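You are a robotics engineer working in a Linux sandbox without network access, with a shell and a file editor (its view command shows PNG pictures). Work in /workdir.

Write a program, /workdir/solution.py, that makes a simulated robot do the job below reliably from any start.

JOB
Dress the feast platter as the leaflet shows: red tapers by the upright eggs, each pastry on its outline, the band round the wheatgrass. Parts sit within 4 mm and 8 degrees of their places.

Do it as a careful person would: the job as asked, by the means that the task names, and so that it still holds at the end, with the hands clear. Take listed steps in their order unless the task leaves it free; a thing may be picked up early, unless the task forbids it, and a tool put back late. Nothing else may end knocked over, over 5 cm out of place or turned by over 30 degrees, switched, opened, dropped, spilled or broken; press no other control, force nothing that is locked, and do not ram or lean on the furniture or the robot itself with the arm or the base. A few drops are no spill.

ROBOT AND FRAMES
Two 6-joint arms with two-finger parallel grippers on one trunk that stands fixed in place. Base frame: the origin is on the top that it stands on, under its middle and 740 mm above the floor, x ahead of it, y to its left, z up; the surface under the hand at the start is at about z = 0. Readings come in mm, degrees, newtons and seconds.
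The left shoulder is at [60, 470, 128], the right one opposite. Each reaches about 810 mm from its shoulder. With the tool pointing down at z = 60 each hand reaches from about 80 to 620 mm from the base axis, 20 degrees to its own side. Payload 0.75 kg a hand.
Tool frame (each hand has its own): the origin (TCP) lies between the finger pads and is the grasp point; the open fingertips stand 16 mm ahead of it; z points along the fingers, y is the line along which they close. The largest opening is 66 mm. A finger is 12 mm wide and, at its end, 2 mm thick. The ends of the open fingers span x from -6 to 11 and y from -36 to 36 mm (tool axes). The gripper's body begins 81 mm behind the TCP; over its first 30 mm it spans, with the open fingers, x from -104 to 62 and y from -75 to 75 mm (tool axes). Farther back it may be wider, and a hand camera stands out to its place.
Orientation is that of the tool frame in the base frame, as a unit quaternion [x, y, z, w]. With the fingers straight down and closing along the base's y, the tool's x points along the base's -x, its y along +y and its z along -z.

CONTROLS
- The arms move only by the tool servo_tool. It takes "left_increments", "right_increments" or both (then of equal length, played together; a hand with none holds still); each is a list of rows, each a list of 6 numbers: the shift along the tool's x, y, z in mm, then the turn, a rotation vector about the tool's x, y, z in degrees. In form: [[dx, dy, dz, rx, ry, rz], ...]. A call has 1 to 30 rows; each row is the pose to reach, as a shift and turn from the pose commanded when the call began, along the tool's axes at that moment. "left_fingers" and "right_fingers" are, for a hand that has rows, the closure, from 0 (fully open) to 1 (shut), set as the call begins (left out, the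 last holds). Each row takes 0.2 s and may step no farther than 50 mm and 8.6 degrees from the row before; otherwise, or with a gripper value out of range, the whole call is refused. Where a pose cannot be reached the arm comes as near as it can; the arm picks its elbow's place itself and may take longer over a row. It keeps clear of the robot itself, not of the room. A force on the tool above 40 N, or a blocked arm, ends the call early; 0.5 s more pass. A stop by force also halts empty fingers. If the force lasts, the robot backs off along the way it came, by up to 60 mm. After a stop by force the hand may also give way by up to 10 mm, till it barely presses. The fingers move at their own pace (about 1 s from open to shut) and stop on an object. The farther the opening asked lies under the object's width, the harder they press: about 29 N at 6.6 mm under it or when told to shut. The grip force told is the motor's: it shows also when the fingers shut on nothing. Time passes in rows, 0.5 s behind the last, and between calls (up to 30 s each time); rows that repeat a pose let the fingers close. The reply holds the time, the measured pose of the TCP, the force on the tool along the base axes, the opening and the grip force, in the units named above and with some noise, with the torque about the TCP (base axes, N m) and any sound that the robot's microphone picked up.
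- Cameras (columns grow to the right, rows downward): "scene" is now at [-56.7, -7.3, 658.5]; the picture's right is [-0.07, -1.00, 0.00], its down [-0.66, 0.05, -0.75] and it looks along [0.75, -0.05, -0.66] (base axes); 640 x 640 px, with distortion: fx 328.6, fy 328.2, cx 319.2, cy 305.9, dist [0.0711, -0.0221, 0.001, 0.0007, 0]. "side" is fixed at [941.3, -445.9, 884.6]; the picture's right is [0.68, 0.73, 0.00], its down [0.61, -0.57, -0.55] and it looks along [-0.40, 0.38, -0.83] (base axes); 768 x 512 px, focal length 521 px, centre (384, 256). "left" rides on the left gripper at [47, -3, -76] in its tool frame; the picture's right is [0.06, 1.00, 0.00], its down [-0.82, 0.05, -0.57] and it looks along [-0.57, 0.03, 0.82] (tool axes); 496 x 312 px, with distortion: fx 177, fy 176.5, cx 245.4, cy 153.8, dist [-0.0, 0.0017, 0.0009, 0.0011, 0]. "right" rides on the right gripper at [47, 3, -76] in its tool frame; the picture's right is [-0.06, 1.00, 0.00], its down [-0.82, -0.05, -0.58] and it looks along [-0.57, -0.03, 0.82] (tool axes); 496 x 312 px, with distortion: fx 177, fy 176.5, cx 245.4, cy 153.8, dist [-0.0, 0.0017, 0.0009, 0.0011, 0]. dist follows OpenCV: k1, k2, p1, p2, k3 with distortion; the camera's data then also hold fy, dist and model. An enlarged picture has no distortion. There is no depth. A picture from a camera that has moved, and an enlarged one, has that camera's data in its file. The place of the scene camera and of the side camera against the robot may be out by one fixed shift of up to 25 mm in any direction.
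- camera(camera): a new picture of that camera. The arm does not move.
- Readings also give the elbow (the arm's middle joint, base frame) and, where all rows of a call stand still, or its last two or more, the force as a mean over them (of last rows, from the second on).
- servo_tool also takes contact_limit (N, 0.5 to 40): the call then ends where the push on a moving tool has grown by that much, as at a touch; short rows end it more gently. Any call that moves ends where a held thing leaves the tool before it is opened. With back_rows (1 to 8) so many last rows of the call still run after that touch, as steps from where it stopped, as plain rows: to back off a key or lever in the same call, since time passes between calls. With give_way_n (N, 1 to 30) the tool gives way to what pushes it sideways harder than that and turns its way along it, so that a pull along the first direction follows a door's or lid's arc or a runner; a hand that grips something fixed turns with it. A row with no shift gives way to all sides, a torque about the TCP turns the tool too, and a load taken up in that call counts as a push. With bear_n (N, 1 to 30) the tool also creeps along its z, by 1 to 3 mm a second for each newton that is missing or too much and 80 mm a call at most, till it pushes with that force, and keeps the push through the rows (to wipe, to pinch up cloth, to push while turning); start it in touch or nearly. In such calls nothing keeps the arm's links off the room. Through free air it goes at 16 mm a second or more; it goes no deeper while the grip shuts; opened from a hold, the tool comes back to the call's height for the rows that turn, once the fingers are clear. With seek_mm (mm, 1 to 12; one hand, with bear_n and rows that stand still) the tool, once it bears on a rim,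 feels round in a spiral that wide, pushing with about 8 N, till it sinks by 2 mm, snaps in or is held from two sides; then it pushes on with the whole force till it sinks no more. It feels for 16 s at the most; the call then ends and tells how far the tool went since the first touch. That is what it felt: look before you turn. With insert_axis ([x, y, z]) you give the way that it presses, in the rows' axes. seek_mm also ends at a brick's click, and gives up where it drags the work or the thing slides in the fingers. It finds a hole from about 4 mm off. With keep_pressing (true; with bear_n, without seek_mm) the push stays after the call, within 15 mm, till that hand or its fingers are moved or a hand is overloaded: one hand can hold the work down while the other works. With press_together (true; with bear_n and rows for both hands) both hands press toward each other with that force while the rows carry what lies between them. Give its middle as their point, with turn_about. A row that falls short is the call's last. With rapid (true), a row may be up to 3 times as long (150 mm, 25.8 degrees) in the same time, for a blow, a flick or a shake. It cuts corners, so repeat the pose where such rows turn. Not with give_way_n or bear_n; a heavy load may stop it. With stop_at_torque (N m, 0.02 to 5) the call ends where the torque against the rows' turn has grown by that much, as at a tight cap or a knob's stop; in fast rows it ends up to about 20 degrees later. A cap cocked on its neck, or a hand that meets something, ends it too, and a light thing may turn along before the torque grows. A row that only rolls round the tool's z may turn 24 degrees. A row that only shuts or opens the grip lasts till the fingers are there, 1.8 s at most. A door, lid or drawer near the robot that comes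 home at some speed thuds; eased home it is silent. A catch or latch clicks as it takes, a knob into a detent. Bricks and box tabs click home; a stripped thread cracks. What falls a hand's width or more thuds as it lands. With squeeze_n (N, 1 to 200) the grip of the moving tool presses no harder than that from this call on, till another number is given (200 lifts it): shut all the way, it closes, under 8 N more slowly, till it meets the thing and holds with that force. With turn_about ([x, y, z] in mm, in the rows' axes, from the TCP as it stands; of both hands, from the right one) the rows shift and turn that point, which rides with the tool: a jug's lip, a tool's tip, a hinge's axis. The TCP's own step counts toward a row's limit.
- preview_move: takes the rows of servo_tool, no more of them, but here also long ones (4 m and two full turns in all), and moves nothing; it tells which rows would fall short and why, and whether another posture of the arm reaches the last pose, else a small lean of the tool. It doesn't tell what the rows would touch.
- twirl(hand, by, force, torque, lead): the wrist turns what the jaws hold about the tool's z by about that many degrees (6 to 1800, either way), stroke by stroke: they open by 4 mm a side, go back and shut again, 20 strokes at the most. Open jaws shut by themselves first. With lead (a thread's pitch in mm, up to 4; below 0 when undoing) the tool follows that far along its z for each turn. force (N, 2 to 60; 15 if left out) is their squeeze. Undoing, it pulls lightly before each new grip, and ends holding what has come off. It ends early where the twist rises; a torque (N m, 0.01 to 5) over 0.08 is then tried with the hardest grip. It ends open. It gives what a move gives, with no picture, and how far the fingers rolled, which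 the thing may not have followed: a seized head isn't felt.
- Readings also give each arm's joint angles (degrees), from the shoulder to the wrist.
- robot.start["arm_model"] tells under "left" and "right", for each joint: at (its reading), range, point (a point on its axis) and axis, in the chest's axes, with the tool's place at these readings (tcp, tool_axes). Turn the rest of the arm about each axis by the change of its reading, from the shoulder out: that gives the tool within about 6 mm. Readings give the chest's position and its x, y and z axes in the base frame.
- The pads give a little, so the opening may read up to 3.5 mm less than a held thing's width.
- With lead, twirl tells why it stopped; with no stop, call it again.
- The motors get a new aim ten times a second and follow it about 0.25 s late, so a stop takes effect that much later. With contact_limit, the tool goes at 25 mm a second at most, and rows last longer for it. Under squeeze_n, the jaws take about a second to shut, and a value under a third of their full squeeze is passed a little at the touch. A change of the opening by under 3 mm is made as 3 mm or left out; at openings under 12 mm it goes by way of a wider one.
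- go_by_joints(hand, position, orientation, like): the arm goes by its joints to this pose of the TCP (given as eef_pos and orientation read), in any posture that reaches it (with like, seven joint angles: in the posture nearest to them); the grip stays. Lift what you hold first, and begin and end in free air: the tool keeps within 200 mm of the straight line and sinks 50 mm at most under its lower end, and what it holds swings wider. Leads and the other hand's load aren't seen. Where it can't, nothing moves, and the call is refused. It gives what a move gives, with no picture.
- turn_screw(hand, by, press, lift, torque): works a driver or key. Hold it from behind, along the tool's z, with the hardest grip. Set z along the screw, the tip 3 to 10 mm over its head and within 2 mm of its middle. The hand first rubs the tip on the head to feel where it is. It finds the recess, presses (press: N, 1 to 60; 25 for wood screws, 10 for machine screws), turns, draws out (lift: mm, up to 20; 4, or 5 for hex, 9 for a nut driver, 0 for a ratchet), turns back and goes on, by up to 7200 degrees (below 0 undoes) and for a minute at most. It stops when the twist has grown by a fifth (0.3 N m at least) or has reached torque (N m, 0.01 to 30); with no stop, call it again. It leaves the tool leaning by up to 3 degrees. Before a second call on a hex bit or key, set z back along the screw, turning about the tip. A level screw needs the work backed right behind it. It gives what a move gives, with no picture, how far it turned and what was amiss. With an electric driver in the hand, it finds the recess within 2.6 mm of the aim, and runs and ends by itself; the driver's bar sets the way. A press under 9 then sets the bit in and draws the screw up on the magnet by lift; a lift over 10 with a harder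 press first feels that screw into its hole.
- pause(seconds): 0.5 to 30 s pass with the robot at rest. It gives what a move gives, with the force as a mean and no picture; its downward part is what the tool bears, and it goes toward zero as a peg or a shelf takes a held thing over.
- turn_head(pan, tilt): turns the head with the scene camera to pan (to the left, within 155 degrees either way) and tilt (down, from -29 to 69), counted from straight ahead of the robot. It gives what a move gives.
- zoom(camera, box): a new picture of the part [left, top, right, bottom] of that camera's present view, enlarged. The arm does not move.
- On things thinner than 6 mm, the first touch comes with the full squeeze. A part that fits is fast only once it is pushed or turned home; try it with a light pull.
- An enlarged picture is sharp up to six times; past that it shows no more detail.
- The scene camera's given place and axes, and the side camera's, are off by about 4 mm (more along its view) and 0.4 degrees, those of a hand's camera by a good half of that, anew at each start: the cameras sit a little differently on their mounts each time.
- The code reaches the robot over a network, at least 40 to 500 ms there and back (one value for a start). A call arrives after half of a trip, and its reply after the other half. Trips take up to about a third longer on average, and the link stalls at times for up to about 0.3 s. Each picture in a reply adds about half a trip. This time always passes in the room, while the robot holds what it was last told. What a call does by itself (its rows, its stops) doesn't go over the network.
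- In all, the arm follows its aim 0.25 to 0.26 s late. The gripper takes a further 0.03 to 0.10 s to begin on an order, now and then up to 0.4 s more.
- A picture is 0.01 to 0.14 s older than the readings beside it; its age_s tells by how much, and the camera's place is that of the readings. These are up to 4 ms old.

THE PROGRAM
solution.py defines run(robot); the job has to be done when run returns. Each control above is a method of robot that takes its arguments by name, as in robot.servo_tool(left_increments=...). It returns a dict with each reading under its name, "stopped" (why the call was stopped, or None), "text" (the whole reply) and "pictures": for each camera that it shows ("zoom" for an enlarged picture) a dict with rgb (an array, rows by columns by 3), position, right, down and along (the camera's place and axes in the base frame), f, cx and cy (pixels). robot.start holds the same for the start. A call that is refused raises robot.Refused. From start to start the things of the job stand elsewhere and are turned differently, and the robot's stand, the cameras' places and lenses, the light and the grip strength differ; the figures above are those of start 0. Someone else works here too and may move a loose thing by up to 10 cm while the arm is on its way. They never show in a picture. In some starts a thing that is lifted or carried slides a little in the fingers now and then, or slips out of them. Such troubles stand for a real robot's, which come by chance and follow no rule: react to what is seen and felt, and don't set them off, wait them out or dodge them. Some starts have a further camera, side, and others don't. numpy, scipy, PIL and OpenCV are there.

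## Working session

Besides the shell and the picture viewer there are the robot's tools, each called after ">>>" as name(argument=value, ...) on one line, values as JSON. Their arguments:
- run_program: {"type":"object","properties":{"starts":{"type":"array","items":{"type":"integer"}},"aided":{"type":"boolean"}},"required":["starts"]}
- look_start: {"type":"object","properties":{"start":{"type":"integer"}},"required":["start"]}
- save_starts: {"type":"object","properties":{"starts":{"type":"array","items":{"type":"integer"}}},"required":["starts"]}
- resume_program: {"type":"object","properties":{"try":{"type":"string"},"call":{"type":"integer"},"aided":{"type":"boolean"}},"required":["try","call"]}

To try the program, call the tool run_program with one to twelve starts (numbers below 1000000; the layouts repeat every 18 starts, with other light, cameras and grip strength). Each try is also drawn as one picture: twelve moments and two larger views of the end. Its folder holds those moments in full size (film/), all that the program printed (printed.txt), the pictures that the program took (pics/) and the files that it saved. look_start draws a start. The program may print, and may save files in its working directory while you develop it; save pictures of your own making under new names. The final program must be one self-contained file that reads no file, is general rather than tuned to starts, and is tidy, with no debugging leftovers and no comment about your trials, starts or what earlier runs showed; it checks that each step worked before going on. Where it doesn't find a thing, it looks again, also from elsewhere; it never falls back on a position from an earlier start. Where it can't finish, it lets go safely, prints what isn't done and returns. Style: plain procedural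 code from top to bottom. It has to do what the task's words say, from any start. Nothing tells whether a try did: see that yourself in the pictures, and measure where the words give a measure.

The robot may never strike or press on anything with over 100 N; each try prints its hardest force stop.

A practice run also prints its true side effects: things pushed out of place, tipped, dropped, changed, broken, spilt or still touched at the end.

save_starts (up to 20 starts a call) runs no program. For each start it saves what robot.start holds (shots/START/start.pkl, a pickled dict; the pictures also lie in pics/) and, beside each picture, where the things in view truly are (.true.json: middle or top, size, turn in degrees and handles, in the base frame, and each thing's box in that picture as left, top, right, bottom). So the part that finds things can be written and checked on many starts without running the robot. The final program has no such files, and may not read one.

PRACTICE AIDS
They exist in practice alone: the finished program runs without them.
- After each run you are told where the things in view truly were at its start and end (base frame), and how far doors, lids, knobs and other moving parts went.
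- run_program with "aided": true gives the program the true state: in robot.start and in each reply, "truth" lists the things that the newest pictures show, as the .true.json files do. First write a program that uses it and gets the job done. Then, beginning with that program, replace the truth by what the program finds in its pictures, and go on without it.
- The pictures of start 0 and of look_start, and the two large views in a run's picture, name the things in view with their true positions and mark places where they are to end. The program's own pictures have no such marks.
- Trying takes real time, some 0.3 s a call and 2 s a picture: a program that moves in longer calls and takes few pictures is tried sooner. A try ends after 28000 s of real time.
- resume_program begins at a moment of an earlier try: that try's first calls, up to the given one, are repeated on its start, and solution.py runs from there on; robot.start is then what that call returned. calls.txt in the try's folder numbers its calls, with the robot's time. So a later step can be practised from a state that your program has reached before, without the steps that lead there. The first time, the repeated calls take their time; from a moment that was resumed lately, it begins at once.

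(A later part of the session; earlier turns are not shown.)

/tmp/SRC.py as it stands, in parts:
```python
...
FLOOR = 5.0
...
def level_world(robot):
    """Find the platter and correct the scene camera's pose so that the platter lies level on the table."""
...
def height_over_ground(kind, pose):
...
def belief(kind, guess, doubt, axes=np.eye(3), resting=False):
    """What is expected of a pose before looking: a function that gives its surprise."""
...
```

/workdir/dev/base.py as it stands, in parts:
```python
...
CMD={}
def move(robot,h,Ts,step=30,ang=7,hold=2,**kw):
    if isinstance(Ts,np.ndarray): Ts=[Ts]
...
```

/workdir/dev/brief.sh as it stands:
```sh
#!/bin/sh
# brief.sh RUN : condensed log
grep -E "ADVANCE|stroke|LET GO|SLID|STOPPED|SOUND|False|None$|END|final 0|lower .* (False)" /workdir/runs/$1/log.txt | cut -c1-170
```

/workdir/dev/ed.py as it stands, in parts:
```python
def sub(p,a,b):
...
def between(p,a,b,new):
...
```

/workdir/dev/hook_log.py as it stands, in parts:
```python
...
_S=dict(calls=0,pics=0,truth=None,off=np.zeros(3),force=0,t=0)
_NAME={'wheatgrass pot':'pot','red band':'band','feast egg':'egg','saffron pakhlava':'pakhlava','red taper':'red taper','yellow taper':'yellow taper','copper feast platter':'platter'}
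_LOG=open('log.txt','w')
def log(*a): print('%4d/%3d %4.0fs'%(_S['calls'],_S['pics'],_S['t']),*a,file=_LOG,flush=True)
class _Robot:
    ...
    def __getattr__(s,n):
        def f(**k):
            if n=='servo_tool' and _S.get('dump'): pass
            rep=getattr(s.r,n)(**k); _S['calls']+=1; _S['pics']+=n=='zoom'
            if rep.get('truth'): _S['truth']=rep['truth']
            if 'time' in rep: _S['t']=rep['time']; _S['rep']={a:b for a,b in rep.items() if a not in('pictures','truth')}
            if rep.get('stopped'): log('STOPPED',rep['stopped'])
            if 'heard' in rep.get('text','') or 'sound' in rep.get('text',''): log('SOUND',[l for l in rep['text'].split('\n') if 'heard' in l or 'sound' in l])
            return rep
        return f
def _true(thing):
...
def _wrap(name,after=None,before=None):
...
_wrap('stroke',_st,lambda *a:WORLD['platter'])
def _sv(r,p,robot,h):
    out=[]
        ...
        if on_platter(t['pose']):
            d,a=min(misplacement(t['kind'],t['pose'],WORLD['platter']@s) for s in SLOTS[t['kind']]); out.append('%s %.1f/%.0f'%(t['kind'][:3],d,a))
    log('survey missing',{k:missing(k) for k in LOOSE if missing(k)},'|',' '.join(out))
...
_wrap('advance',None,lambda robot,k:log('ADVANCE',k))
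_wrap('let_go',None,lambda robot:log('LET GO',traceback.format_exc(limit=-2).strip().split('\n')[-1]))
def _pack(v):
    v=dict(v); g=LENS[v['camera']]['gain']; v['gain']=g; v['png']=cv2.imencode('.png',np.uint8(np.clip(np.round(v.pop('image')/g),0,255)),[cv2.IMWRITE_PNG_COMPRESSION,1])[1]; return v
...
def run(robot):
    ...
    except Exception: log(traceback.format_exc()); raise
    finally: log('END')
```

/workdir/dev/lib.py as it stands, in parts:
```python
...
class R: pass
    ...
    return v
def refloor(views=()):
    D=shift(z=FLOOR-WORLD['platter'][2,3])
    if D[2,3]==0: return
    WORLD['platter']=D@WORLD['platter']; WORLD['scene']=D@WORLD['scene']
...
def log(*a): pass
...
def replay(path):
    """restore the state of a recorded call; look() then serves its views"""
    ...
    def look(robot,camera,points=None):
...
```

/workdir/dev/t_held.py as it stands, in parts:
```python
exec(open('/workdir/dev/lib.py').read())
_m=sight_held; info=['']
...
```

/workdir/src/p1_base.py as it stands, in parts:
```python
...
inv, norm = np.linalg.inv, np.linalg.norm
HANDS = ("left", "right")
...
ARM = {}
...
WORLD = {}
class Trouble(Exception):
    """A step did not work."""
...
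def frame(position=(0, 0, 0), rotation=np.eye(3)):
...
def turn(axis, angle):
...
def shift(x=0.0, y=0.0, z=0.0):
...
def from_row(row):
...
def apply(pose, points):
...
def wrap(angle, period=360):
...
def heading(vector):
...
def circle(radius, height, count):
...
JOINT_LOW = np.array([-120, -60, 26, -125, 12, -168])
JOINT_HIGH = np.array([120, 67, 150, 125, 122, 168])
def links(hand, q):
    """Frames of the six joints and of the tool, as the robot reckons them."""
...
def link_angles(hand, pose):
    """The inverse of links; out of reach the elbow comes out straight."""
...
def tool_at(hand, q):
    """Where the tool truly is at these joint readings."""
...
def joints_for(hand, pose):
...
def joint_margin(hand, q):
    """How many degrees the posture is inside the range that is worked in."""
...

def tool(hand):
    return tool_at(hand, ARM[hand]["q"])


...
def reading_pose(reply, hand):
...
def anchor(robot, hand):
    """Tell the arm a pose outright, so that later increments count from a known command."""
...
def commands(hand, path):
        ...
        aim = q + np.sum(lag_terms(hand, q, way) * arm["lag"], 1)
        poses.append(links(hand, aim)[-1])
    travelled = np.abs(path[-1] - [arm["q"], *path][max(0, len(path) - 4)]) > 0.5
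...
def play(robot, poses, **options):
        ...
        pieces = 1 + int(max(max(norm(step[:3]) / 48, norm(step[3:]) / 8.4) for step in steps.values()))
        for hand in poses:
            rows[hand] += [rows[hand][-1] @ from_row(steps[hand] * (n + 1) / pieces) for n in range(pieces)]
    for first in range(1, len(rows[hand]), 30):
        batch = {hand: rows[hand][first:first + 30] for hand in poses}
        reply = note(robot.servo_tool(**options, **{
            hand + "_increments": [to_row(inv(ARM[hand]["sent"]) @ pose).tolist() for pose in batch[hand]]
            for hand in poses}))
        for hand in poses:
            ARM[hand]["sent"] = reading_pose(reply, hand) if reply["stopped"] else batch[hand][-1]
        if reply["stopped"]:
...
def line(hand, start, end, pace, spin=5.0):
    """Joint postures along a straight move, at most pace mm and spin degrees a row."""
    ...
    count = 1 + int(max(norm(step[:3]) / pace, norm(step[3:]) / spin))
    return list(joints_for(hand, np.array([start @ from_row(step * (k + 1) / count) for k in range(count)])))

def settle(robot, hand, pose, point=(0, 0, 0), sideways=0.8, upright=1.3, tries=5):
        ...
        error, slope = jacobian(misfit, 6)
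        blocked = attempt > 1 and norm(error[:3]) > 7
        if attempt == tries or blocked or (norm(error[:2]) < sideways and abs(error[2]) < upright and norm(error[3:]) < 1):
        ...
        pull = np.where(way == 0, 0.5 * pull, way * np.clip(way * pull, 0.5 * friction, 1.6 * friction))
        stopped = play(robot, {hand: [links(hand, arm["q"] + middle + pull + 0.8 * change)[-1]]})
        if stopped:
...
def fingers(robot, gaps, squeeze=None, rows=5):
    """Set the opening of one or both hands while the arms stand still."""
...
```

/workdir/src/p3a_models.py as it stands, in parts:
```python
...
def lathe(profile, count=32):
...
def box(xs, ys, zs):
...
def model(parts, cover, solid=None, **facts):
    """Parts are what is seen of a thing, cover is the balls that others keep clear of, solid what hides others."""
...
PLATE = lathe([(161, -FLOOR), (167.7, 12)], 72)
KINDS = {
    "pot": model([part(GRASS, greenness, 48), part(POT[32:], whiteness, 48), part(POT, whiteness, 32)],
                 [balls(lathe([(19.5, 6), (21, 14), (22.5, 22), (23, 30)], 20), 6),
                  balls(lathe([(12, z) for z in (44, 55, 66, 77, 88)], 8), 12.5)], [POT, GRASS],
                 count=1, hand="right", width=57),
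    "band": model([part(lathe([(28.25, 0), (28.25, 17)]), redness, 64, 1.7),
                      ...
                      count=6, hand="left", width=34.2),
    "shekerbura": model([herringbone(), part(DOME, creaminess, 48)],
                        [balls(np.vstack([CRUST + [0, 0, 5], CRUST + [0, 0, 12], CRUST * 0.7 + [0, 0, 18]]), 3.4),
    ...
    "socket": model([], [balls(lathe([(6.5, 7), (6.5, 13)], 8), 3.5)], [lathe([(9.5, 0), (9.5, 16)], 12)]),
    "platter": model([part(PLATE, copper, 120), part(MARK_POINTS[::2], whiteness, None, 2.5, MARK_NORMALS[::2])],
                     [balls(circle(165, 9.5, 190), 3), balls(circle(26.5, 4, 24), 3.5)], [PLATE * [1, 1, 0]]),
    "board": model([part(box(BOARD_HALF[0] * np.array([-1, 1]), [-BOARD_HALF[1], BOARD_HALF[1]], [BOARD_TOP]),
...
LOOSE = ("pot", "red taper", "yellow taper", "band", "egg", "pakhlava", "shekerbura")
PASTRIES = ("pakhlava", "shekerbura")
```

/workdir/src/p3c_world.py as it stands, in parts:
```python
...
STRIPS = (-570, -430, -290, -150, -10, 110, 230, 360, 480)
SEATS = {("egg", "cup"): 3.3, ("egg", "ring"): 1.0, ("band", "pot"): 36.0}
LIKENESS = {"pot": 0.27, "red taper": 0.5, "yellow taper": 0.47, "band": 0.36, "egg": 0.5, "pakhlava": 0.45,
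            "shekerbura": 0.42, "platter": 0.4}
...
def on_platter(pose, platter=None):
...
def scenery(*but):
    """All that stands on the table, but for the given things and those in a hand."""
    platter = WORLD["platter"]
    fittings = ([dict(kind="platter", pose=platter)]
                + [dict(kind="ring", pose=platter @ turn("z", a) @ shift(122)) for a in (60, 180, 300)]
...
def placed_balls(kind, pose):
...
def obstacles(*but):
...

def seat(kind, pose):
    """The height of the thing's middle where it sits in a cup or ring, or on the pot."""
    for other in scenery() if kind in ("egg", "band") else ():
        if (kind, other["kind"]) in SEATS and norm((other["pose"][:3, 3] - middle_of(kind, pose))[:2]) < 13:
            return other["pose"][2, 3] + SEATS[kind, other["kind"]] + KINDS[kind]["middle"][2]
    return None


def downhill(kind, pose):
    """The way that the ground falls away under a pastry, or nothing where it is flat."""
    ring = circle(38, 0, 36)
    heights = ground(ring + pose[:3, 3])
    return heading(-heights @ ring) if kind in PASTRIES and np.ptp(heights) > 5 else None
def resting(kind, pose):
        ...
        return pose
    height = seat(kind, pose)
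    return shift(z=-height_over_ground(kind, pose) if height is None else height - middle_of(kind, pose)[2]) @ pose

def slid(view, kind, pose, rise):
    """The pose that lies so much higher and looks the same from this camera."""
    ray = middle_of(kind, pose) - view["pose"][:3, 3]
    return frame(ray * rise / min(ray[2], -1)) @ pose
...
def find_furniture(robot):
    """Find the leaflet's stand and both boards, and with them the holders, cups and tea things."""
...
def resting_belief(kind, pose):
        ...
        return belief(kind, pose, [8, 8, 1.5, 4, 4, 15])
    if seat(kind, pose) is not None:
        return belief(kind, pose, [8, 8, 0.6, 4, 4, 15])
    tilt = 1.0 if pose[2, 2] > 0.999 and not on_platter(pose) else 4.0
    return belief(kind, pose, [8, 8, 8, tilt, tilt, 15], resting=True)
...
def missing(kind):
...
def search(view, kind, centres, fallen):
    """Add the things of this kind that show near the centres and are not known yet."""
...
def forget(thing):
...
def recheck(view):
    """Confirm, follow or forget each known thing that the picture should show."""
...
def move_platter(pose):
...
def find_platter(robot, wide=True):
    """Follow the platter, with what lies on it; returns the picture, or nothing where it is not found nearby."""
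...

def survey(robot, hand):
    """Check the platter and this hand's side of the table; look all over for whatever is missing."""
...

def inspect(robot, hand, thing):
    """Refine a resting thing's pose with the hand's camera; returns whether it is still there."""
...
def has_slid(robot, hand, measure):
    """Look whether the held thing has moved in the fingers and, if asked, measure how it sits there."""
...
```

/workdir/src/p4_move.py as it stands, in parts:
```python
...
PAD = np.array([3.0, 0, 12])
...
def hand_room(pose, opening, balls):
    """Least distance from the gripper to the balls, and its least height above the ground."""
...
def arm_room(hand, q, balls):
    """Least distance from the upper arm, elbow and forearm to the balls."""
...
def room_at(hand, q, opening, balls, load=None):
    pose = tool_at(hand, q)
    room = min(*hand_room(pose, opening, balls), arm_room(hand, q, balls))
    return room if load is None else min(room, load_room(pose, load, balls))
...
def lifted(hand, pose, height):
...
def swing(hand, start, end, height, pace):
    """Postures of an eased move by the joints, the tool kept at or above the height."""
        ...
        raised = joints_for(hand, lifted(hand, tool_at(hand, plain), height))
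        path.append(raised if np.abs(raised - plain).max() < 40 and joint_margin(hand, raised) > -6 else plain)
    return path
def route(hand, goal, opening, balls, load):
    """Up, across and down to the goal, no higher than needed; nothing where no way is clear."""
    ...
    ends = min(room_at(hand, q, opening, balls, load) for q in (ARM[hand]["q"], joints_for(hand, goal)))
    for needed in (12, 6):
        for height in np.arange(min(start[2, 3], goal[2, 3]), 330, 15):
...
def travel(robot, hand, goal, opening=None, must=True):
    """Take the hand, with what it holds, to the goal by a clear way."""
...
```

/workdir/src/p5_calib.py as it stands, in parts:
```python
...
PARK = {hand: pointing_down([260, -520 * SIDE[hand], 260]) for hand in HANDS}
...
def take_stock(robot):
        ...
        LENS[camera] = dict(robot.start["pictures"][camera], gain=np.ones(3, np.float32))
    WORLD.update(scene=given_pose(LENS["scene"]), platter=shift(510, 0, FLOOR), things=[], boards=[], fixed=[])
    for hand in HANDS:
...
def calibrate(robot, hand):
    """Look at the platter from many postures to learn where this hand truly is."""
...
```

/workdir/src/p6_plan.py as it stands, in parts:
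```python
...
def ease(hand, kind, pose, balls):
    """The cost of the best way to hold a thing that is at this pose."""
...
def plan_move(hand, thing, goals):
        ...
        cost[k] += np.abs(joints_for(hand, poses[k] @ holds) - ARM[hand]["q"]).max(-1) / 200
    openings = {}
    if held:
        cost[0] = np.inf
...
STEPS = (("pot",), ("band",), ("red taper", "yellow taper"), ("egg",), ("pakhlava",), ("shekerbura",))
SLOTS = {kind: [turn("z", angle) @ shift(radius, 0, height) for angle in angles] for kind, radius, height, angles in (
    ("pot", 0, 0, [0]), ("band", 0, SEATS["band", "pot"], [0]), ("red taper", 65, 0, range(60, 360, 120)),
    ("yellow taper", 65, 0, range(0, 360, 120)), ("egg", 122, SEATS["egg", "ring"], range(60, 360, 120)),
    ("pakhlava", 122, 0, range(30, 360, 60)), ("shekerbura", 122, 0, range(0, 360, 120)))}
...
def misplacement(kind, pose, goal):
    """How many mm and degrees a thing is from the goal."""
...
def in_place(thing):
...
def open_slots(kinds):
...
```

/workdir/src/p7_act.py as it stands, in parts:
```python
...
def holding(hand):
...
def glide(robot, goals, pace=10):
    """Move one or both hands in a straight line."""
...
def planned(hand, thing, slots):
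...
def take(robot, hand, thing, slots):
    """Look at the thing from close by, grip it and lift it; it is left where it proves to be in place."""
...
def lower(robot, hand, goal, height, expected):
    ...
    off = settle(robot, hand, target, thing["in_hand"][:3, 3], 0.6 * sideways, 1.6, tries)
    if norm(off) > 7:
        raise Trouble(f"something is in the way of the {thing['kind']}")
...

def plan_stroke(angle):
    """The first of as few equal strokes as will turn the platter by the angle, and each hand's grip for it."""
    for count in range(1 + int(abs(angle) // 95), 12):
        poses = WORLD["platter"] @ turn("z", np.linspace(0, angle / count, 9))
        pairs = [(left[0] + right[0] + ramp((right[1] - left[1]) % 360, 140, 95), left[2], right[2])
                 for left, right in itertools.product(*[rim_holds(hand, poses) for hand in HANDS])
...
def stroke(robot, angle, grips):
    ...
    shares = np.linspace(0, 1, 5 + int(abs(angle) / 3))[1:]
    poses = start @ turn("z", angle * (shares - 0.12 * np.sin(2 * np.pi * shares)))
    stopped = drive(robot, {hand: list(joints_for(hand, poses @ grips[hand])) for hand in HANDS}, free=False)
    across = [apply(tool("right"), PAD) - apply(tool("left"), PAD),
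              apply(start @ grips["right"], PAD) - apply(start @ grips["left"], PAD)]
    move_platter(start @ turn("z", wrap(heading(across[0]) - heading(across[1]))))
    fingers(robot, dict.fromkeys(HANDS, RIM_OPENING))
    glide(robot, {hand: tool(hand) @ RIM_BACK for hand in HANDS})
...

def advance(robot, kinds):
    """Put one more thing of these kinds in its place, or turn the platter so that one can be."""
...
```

View /tmp/m.png

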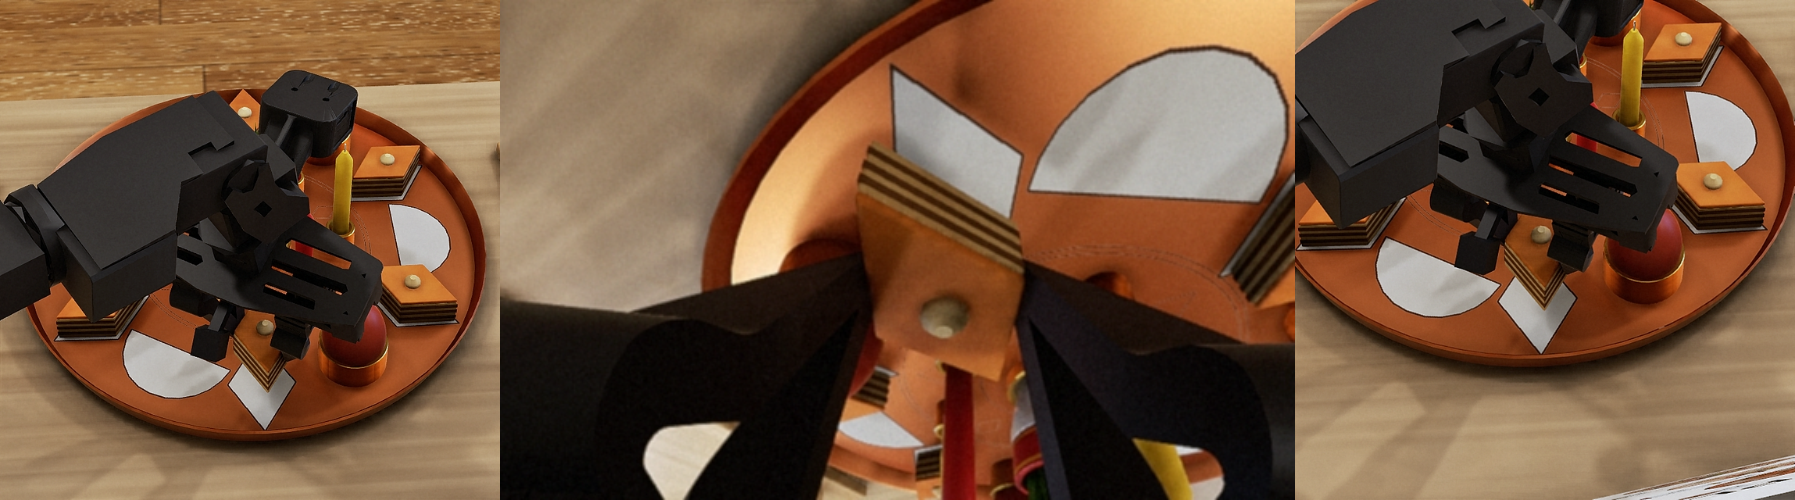

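```bash
cd /workdir && cat > /tmp/e.py <<'EOF'
exec(open('/workdir/dev/ed.py').read())
P='src/p1_base.py'
sub(P,'''def tool(hand):
''','''def allowed(q):
    """The nearest posture that keeps off the joints' stops."""
    return np.clip(q, JOINT_LOW - [20, 20, 12, 20, 7, 4], JOINT_HIGH + [20, 2, 20, 20, 2.5, 4])


def tool(hand):
''')
sub(P,'''        poses.append(links(hand, aim)[-1])''','''        poses.append(links(hand, allowed(aim))[-1])''')
sub(P,'''        for hand in poses:
            ARM[hand]["sent"] = reading_pose(reply, hand) if reply["stopped"] else batch[hand][-1]
        if reply["stopped"]:
            return reply["stopped"]
''','''        for hand in poses:
            ARM[hand]["sent"] = reading_pose(reply, hand) if reply["stopped"] else batch[hand][-1]
        if reply["stopped"]:
            return reply["stopped"]
        for hand in poses:
            if np.abs(link_angles(hand, ARM[hand]["sent"]) - ARM[hand]["q"])[:3].max() > 7:
                anchor(robot, hand)
                return "the arm fell short"
''')
sub(P,"return list(joints_for(hand, np.array([start @ from_row(step * (k + 1) / count) for k in range(count)])))",
 "return [allowed(joints_for(hand, start @ from_row(step * (k + 1) / count))) for k in range(count)]")
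sub(P,'blocked = attempt > 1 and norm(error[:3]) > 7','blocked = attempt > 2 and norm(error[:3]) > 9')
sub(P,'links(hand, arm["q"] + middle + pull + 0.8 * change)[-1]','links(hand, allowed(arm["q"] + middle + pull + 0.8 * change))[-1]')
P='src/p4_move.py'
sub(P,"path.append(raised if np.abs(raised - plain).max() < 40 and joint_margin(hand, raised) > -6 else plain)",
      "path.append(allowed(raised if np.abs(raised - plain).max() < 40 else plain))")
sub(P,"room = min(*hand_room(pose, opening, balls), arm_room(hand, q, balls))","room = min(*hand_room(pose, opening, balls), arm_room(hand, q, balls) + 6)")
between(P,"    for needed in (12, 6):","    return None\n\n\ndef travel",'''    heights = np.arange(min(start[2, 3], goal[2, 3]), 330, 12)
    for height, needed in sorted(itertools.product(heights, (12, 6)), key=lambda way: way[0] - 10 * way[1]):
        above, over = lifted(hand, start, height), lifted(hand, goal, height)
        rise = line(hand, start, above, 20) if height > start[2, 3] + 1 else []
        across = swing(hand, above, over, height, pace)
        sink = line(hand, over, goal, 15) if height > goal[2, 3] + 1 else []
        finer = [(a + b) / 2 for a, b in zip([ARM[hand]["q"], *rise][-1:] + across, across)] + across
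        if (all(room_at(hand, q, opening, balls, load) > needed for q in finer)
                and all(room_at(hand, q, opening, balls, load) > min(ends - 2, 4) for q in rise + sink)):
            return rise + rise[-1:] + across + across[-1:] * bool(sink) + sink
''')
P='src/p3a_models.py'
sub(P,'''[balls(circle(165, 9.5, 190), 3), balls(circle(26.5, 4, 24), 3.5)], [PLATE * [1, 1, 0]]),''','''[balls(circle(165, 9.5, 190), 3)], [PLATE * [1, 1, 0]]),''')
sub(P,'''    "platter": model(''','''    "collar": model([], [balls(circle(26.5, 4, 24), 3.5)], [lathe([(28.5, 0), (28.5, 6.5)], 12)]),
    "platter": model(''')
P='src/p3c_world.py'
sub(P,'''SEATS = {("egg", "cup"): 3.3, ("egg", "ring"): 1.0, ("band", "pot"): 36.0}
''','''# For a thing in a fitting: how high it sits, the height on it at which it is held, and its play there.
SEATS = {("egg", "cup"): (3.3, 25, 4), ("egg", "ring"): (2, 25, 0.6), ("band", "pot"): (36, 0, 2.5),
         ("pot", "collar"): (0, 3, 0.5), ("red taper", "socket"): (0, 7, 0.4), ("yellow taper", "socket"): (0, 7, 0.4)}
''')
sub(P,'''fittings = ([dict(kind="platter", pose=platter)]''','''fittings = ([dict(kind="platter", pose=platter), dict(kind="collar", pose=platter)]''')
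between(P,'def seat(','def downhill','''def seat(kind, pose):
    """Where the thing sits in a fitting: its point that is held there, where that belongs, and the play."""
    for other in scenery() if kind == "egg" or pose[2, 2] > 0.9 else ():
        if (kind, other["kind"]) in SEATS:
            height, held_at, play = SEATS[kind, other["kind"]]
            place = apply(other["pose"], [0, 0, height + held_at])
            if norm((apply(pose, [0, 0, held_at]) - place)[:2]) < (13 if kind in ("egg", "band") else 8):
                return [0, 0, held_at], place, play
    return None


''')
between(P,'    height = seat(kind, pose)','\n\ndef slid(','''    fitting = seat(kind, pose)
    return shift(z=fitting[1][2] - apply(pose, fitting[0])[2] if fitting else -height_over_ground(kind, pose)) @ pose
''')
sub(P,'''    if seat(kind, pose) is not None:
        return belief(kind, pose, [8, 8, 0.6, 4, 4, 15])
''','''    if seat(kind, pose):
        (point, place, play), rough = seat(kind, pose), belief(kind, pose, [8, 8, 8, 4, 4, 15])
        return lambda trial: np.r_[rough(trial), (apply(trial, point) - place) / [play, play, 0.7]]
''')
between(P,'def survey(','def inspect','''def survey(robot, everywhere=False):
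    """Check the platter and the side of the table that is worked from next; look all over for whatever is missing."""
    views = {}

    def strip(y):
        if y not in views:
            views[y] = look(robot, "scene", box([335, 735], [y - 105, y + 105], [0, 70]))
            recheck(views[y])
        return views[y]

    recheck(find_platter(robot))
    for thing in WORLD["things"]:
        if not on_platter(thing["pose"]) and (everywhere or thing["kind"] in next_step()):
            strip(min(STRIPS, key=lambda y: abs(y - thing["pose"][1, 3]) - 60 * (y in views)))
    for fallen, kind in itertools.product((False, True), LOOSE):
        home = 300 if KINDS[kind]["hand"] == "left" else -350
        for y in sorted(STRIPS, key=lambda y: abs(y - home)):
            if missing(kind) and abs(y - home) < 500 and not (fallen and kind in ("egg", *PASTRIES)):
                search(strip(y), kind, [(x, y + side) for x in (385, 495, 605, 705) for side in (-40, 40)], fallen)


''')
P='src/p6_plan.py'
sub(P,'SEATS["band", "pot"], [0]','SEATS["band", "pot"][0], [0]')
sub(P,'SEATS["egg", "ring"], range','SEATS["egg", "ring"][0], range')
open('/workdir/'+P,'a').write('''

def next_step():
    """The kinds of the first step that is neither done nor given up."""
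    return next((kinds for kinds in STEPS if open_slots(kinds) and WORLD["failures"].count(kinds) < PATIENCE), ())
''')
sub(P,'''SLOTS = {kind''','''PATIENCE = 8
SLOTS = {kind''')
sub(P,'''    openings = {}
''','''    cost += np.random.default_rng(len(WORLD["failures"])).random(cost.shape[:2] + (1,)) * WORLD["doubt"]
    openings = {}
''')
sub('src/p5_calib.py','''things=[], boards=[], fixed=[])''','''things=[], boards=[], fixed=[],
                 failures=[], doubt=0)''')
P='src/p7_act.py'
sub(P,'if norm(off) > 7:','if norm(off) > 9:')
sub(P,'''        poses = WORLD["platter"] @ turn("z", np.linspace(0, angle / count, 9))
''','''        poses = turned(angle / count, np.linspace(0, 1, 9))
''')
sub(P,'''def plan_stroke(''','''def turned(angle, shares):
    """The platter's poses as it is turned and, where the way is free, eased back towards its own spot."""
    way = WORLD["home"][:3, 3] - WORLD["platter"][:3, 3]
    way *= min(1, 30 / max(norm(way), 1))
    for thing in WORLD["things"]:
        balls = placed_balls(thing["kind"], thing["pose"])
        if not on_platter(thing["pose"]) and on_platter_rim(balls, WORLD["platter"][:3, 3] + way):
            way *= 0
    return frame(np.outer(shares, way)) @ WORLD["platter"] @ turn("z", angle * shares)


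def plan_stroke(''')
sub(P,'''on_platter_rim(balls, WORLD["platter"][:3, 3] + way):''','''np.min(
                norm((balls[:, :3] - WORLD["platter"][:3, 3] - way)[:, :2], axis=1) - balls[:, 3]) < 172:''')
sub(P,'''    poses = start @ turn("z", angle * (shares - 0.12 * np.sin(2 * np.pi * shares)))
''','''    poses = turned(angle, shares - 0.12 * np.sin(2 * np.pi * shares))
''')
between(P,'    across = [apply(tool("right")','    fingers(robot, dict.fromkeys(HANDS, RIM_OPENING))','''    now, then = (np.array([apply(hold(hand), PAD) for hand in HANDS]) for hold in (tool, grips.get))
    pose = turn("z", heading(now[1] - now[0]) - heading(then[1] - then[0]))
    move_platter(shift(*(now.mean(0) - apply(pose, then.mean(0)))[:2], FLOOR) @ pose)
''')
between(P,'def advance(',None,'''def clear_platter(robot, thing):
    """Take a thing that lies astray on the platter to its place or off the platter, turning it within reach."""
    kind, hand = thing["kind"], KINDS[thing["kind"]]["hand"]
    lying = [(kind, inv(WORLD["platter"]) @ thing["pose"])]
    if not bring_round(robot, hand, lying, 3):
        slots = open_slots([kind] if kind in next_step() else [])
        move(robot, hand, thing, [slot for (_, slot), cost in zip(slots, slot_costs(hand, slots, 0)) if cost < EASY])


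def bring_round(robot, hand, slots, allowance=0):
    """Turn the platter if none of the slots is handy and one can be made so; returns whether it was turned."""
    now = slot_costs(hand, slots, 0).min()
    angle = best_turn(hand, slots) if now > EASY + allowance else 0
    if angle and slot_costs(hand, slots, angle).min() < now - 0.5:
        turn_platter(robot, angle)
        return True
    return False


def move(robot, hand, thing, slots):
    take(robot, hand, thing, slots)
    if ARM[hand]["held"] is not None:
        put(robot, hand, slots)


def advance(robot, kinds):
    """Put one more thing of these kinds in its place, or turn the platter so that one can be."""
    loose = [thing for thing in WORLD["things"] if not in_place(thing)]
    astray = [thing for thing in loose if on_platter(thing["pose"])]
    if astray and WORLD["doubt"] < 3:
        clear_platter(robot, astray[0])
        return
    choices = [(ease(hand, thing["kind"], thing["pose"], obstacles(thing)) + 20 * (hand != KINDS[kinds[0]]["hand"])
                + 2 * thing.get("tries", 0), hand, thing) for thing in loose if thing["kind"] in kinds for hand in HANDS]
    choices = sorted((choice for choice in choices if open_slots([choice[2]["kind"]])), key=lambda choice: choice[0])
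    if not choices:
        raise Trouble(f"no {open_slots(kinds)[0][0]} was found")
    hand = choices[0][1]
    slots = open_slots({thing["kind"] for _, its_hand, thing in choices if its_hand == hand})
    if not bring_round(robot, hand, slots):
        costs = slot_costs(hand, slots, 0)
        kind = slots[np.argmin(costs)][0]
        thing = next(thing for _, its_hand, thing in choices if its_hand == hand and thing["kind"] == kind)
        thing["tries"] = thing.get("tries", 0) + 1
        move(robot, hand, thing,
             [slot for (its, slot), cost in zip(slots, costs) if its == kind and cost <= max(EASY, costs.min())])
        thing["tries"] -= 1.5


def park(robot):
    for hand in HANDS:
        if norm(tool(hand)[:3, 3] - PARK[hand][:3, 3]) > 40:
            travel(robot, hand, PARK[hand])


def attempt(robot, action, *arguments):
    """Do something that may fail; returns whether it worked."""
    try:
        action(robot, *arguments)
        return True
    except (Trouble, robot.Refused) as trouble:
        print(f"Trouble: {trouble}")
        return False


def drop_low(robot, hand):
    """Let the held thing go from as low as it can be brought just here."""
    thing = ARM[hand]["held"]
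    load, balls, pose = placed_balls(thing["kind"], thing["in_hand"]), obstacles(), tool(hand)
    while room_at(hand, joints_for(hand, shift(z=-2) @ pose), ARM[hand]["gap"], balls, load) > 1 and pose[2, 3] > 0:
        pose = shift(z=-2) @ pose
    glide(robot, {hand: pose})


def withdraw(robot, hand):
    """Open the hand and take it away, straight up where no clear way is found."""
    if norm(tool(hand)[:3, 3] - PARK[hand][:3, 3]) > 40:
        fingers(robot, {hand: min(66, ARM[hand]["gap"] + 10)})
        if not travel(robot, hand, PARK[hand], must=False):
            glide(robot, {hand: lifted(hand, tool(hand), 230)})
            travel(robot, hand, PARK[hand])
    anchor(robot, hand)


def let_go(robot):
    """After trouble: set down what is held, open the hands and take them away."""
    for hand in HANDS:
        if ARM[hand]["held"] is not None and holding(hand):
            attempt(robot, put, hand, [])
        if ARM[hand]["held"] is not None:
            if holding(hand):
                attempt(robot, drop_low, hand)
            forget(ARM[hand]["held"])
            ARM[hand]["held"] = None
        attempt(robot, withdraw, hand)


def prepare(robot):
    park(robot)
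    for hand in HANDS:
        anchor(robot, hand)
    if "home" not in WORLD:
        level_world(robot)
        WORLD["home"] = WORLD["platter"]
    find_furniture(robot)
    for hand in HANDS:
        survey(robot, True)
        calibrate(robot, hand)


def off_home():
    return wrap(heading(WORLD["home"][:3, 0]) - heading(WORLD["platter"][:3, 0]))


def work(robot):
    """Look how things stand and do what comes next."""
    park(robot)
    survey(robot, WORLD["doubt"] > 0)
    WORLD["step"] = next_step()
    if WORLD["step"]:
        advance(robot, WORLD["step"])
    elif abs(off_home()) > 6:
        turn_platter(robot, off_home())
    else:
        WORLD["finished"] = True


def run(robot):
    take_stock(robot)
    if not any(attempt(robot, prepare) for _ in range(3)):
        let_go(robot)
        print("Not done: nothing was put on the platter.")
        return
    WORLD.update(step=(), finished=False)
    for _ in range(90):
        if attempt(robot, work):
            WORLD["doubt"] = 0
        else:
            WORLD["doubt"] += 1
            WORLD["failures"].append(WORLD["step"])
            let_go(robot)
        if WORLD["finished"] or WORLD["failures"].count(()) == PATIENCE:
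            break
    attempt(robot, park)
    undone = [f"a {kind} is not in its place" for kind, _ in open_slots(LOOSE)]
    undone += ["the platter is not turned back"] * int(abs(off_home()) > 10)
    print("Not done: " + "; ".join(undone) + "." if undone else "The platter is dressed.")
''')
sub(P,'def move(robot','def transfer(robot'); 
s=open('/workdir/'+P).read().replace('        move(robot, hand','        transfer(robot, hand'); open('/workdir/'+P,'w').write(s)
H='dev/hook_log.py'
sub(H,"def _sv(r,p,robot,h):","def _sv(r,p,robot,*a):")
sub(H,"            rep=getattr(s.r,n)(**k); ","            t0=time.time(); rep=getattr(s.r,n)(**k); _W[n]=_W.get(n,0)+time.time()-t0; ")
sub(H,"_LOG=open(","_W={}; _T0=time.time(); _MOVES=[]\n_LOG=open(")
sub(H,"            if rep.get('stopped'): log('STOPPED',rep['stopped'])\n","            if rep.get('stopped'): log('STOPPED',rep['stopped'])\n            _S['text']=rep.get('text','')\n            if n=='servo_tool' and ('short' in _S['text'] or 'reach' in _S['text']): log('TEXT',_S['text'][:300])\n")
sub(H,"_wrap('let_go',None,lambda robot:log('LET GO',traceback.format_exc(limit=-2).strip().split('\\n')[-1]))","""def print(*a,_p=print,**k):
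    _p(*a,**k)
    if not k: log('PRINT',*a)
def _pl(r,p,robot,poses,**k):
    for h in poses: _MOVES.append((_S['calls'],h,_S.get('in','')=='settle',len(poses[h]),*p[h],link_angles(h,ARM[h]['sent']),ARM[h]['q'],ARM[h]['lag'].copy(),ARM[h]['held'] is not None))
_wrap('play',_pl,lambda robot,poses,**k:{h:(link_angles(h,ARM[h]['sent']),ARM[h]['q']) for h in poses})
_wrap('settle',lambda *a,**k:_S.update({'in':''}),lambda *a,**k:_S.update({'in':'settle'}))
_wrap('route',lambda r,p,h,g,o,b,load:load is not None and log('  route','None' if r is None else '%d rows top %.0f'%(len(r),max(tool_at(h,q)[2,3] for q in r))))""")
sub(H,"    finally: log('END')","    finally: log('END wall %.0f'%(time.time()-_T0),{k:round(v) for k,v in _W.items()}); pickle.dump(_MOVES,open('moves.pkl','wb')); pickle.dump(_S['truth'],open('truth.pkl','wb'))")
sub('dev/brief.sh','LET GO|','PRINT|TEXT|')
sub('dev/lib.py',"def refloor(views=()):\n","def refloor(views=()):\n    for k,v in dict(failures=[],doubt=0,home=WORLD['platter']).items(): WORLD.setdefault(k,v)\n")
EOF
python3 /tmp/e.py && ./build.sh hook_log && python3 - <<'EOF'
exec(open('/workdir/dev/lib.py').read())
r=replay('runs/014_start0/rec0802_has_slid.pkl'); h='left'; has_slid(None,h,True); t=ARM[h]['held']
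m=planned(h,t,[s for k,s in open_slots(['shekerbura'])]); goal=shift(z=35)@m['put']; t0=time.time()
path=route(h,goal,ARM[h]['gap'],obstacles(),placed_balls(t['kind'],t['in_hand'])); print(len(path),max(tool_at(h,q)[2,3] for q in path),time.time()-t0)
for p in sorted(glob.glob('runs/014_start1/rec*survey*'))[-14::3]:
    r=replay(p); t0=time.time(); survey(None)
    print(' '.join('%s %.1f/%.0f'%(t['kind'][:3],*min(misplacement(t['kind'],t['pose'],WORLD['platter']@s) for s in SLOTS[t['kind']])) for t in WORLD['things'] if on_platter(t['pose'])),time.time()-t0)
WORLD['home']=shift(-50)@WORLD['platter']; t0=time.time(); print(plan_stroke(100)[0],time.time()-t0)
EOF
```

```text
2034 solution.py
41 94.78532721172873 0.08732461929321289
pot 1.3/2 red 0.6/0 red 0.9/0 red 1.4/1 yel 1.0/0 yel 1.6/0 ban 0.8/0 egg 2.2/1 egg 1.5/0 egg 1.5/1 pak 1.0/0 pak 0.7/1 yel 1.0/0 0.3153958320617676
pot 2.7/1 red 0.6/0 red 0.9/0 red 1.4/1 yel 1.0/0 yel 1.4/1 ban 0.8/0 egg 3.6/1 egg 1.8/1 egg 1.5/1 pak 0.4/0 pak 1.9/1 pak 0.7/1 pak 2.0/1 yel 1.0/0 0.4070394039154053
pot 3.3/1 red 0.6/0 red 0.9/0 yel 1.0/0 yel 1.4/1 ban 0.8/0 egg 2.1/0 egg 2.8/0 egg 1.0/1 pak 1.1/1 pak 2.3/2 pak 0.7/1 pak 2.0/1 pak 1.1/3 yel 1.0/0 red 1.7/1 0.4039912223815918
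pot 3.3/1 red 0.6/0 red 0.9/0 yel 1.0/0 yel 1.4/1 ban 0.8/0 egg 2.1/0 egg 2.8/0 egg 1.0/1 pak 1.1/1 pak 2.3/2 pak 1.3/1 pak 0.4/0 pak 2.0/1 pak 1.1/3 she 0.8/0 yel 1.0/0 red 1.7/1 0.4899148941040039
pot 2.6/1 red 0.6/0 red 0.9/0 yel 1.0/0 yel 1.4/1 ban 0.8/0 egg 4.4/1 egg 3.8/0 egg 1.0/1 pak 0.6/2 pak 2.3/2 pak 1.1/2 pak 1.0/1 pak 2.0/1 pak 0.5/1 she 0.5/0 she 0.8/0 yel 1.0/0 red 1.1/1 0.29245471954345703
50.0 0.15040802955627441
```

```bash
cd /workdir && ls && wc -l src/*
```

```text
__pycache__
build.sh
dev
mont.py
pics
runs
shots
solution.py
src
start0
  293 src/p1_base.py
  194 src/p2_see.py
  157 src/p3a_models.py
  191 src/p3b_fit.py
  330 src/p3c_world.py
  149 src/p4_move.py
   84 src/p5_calib.py
  191 src/p6_plan.py
  341 src/p7_act.py
 1930 total
```

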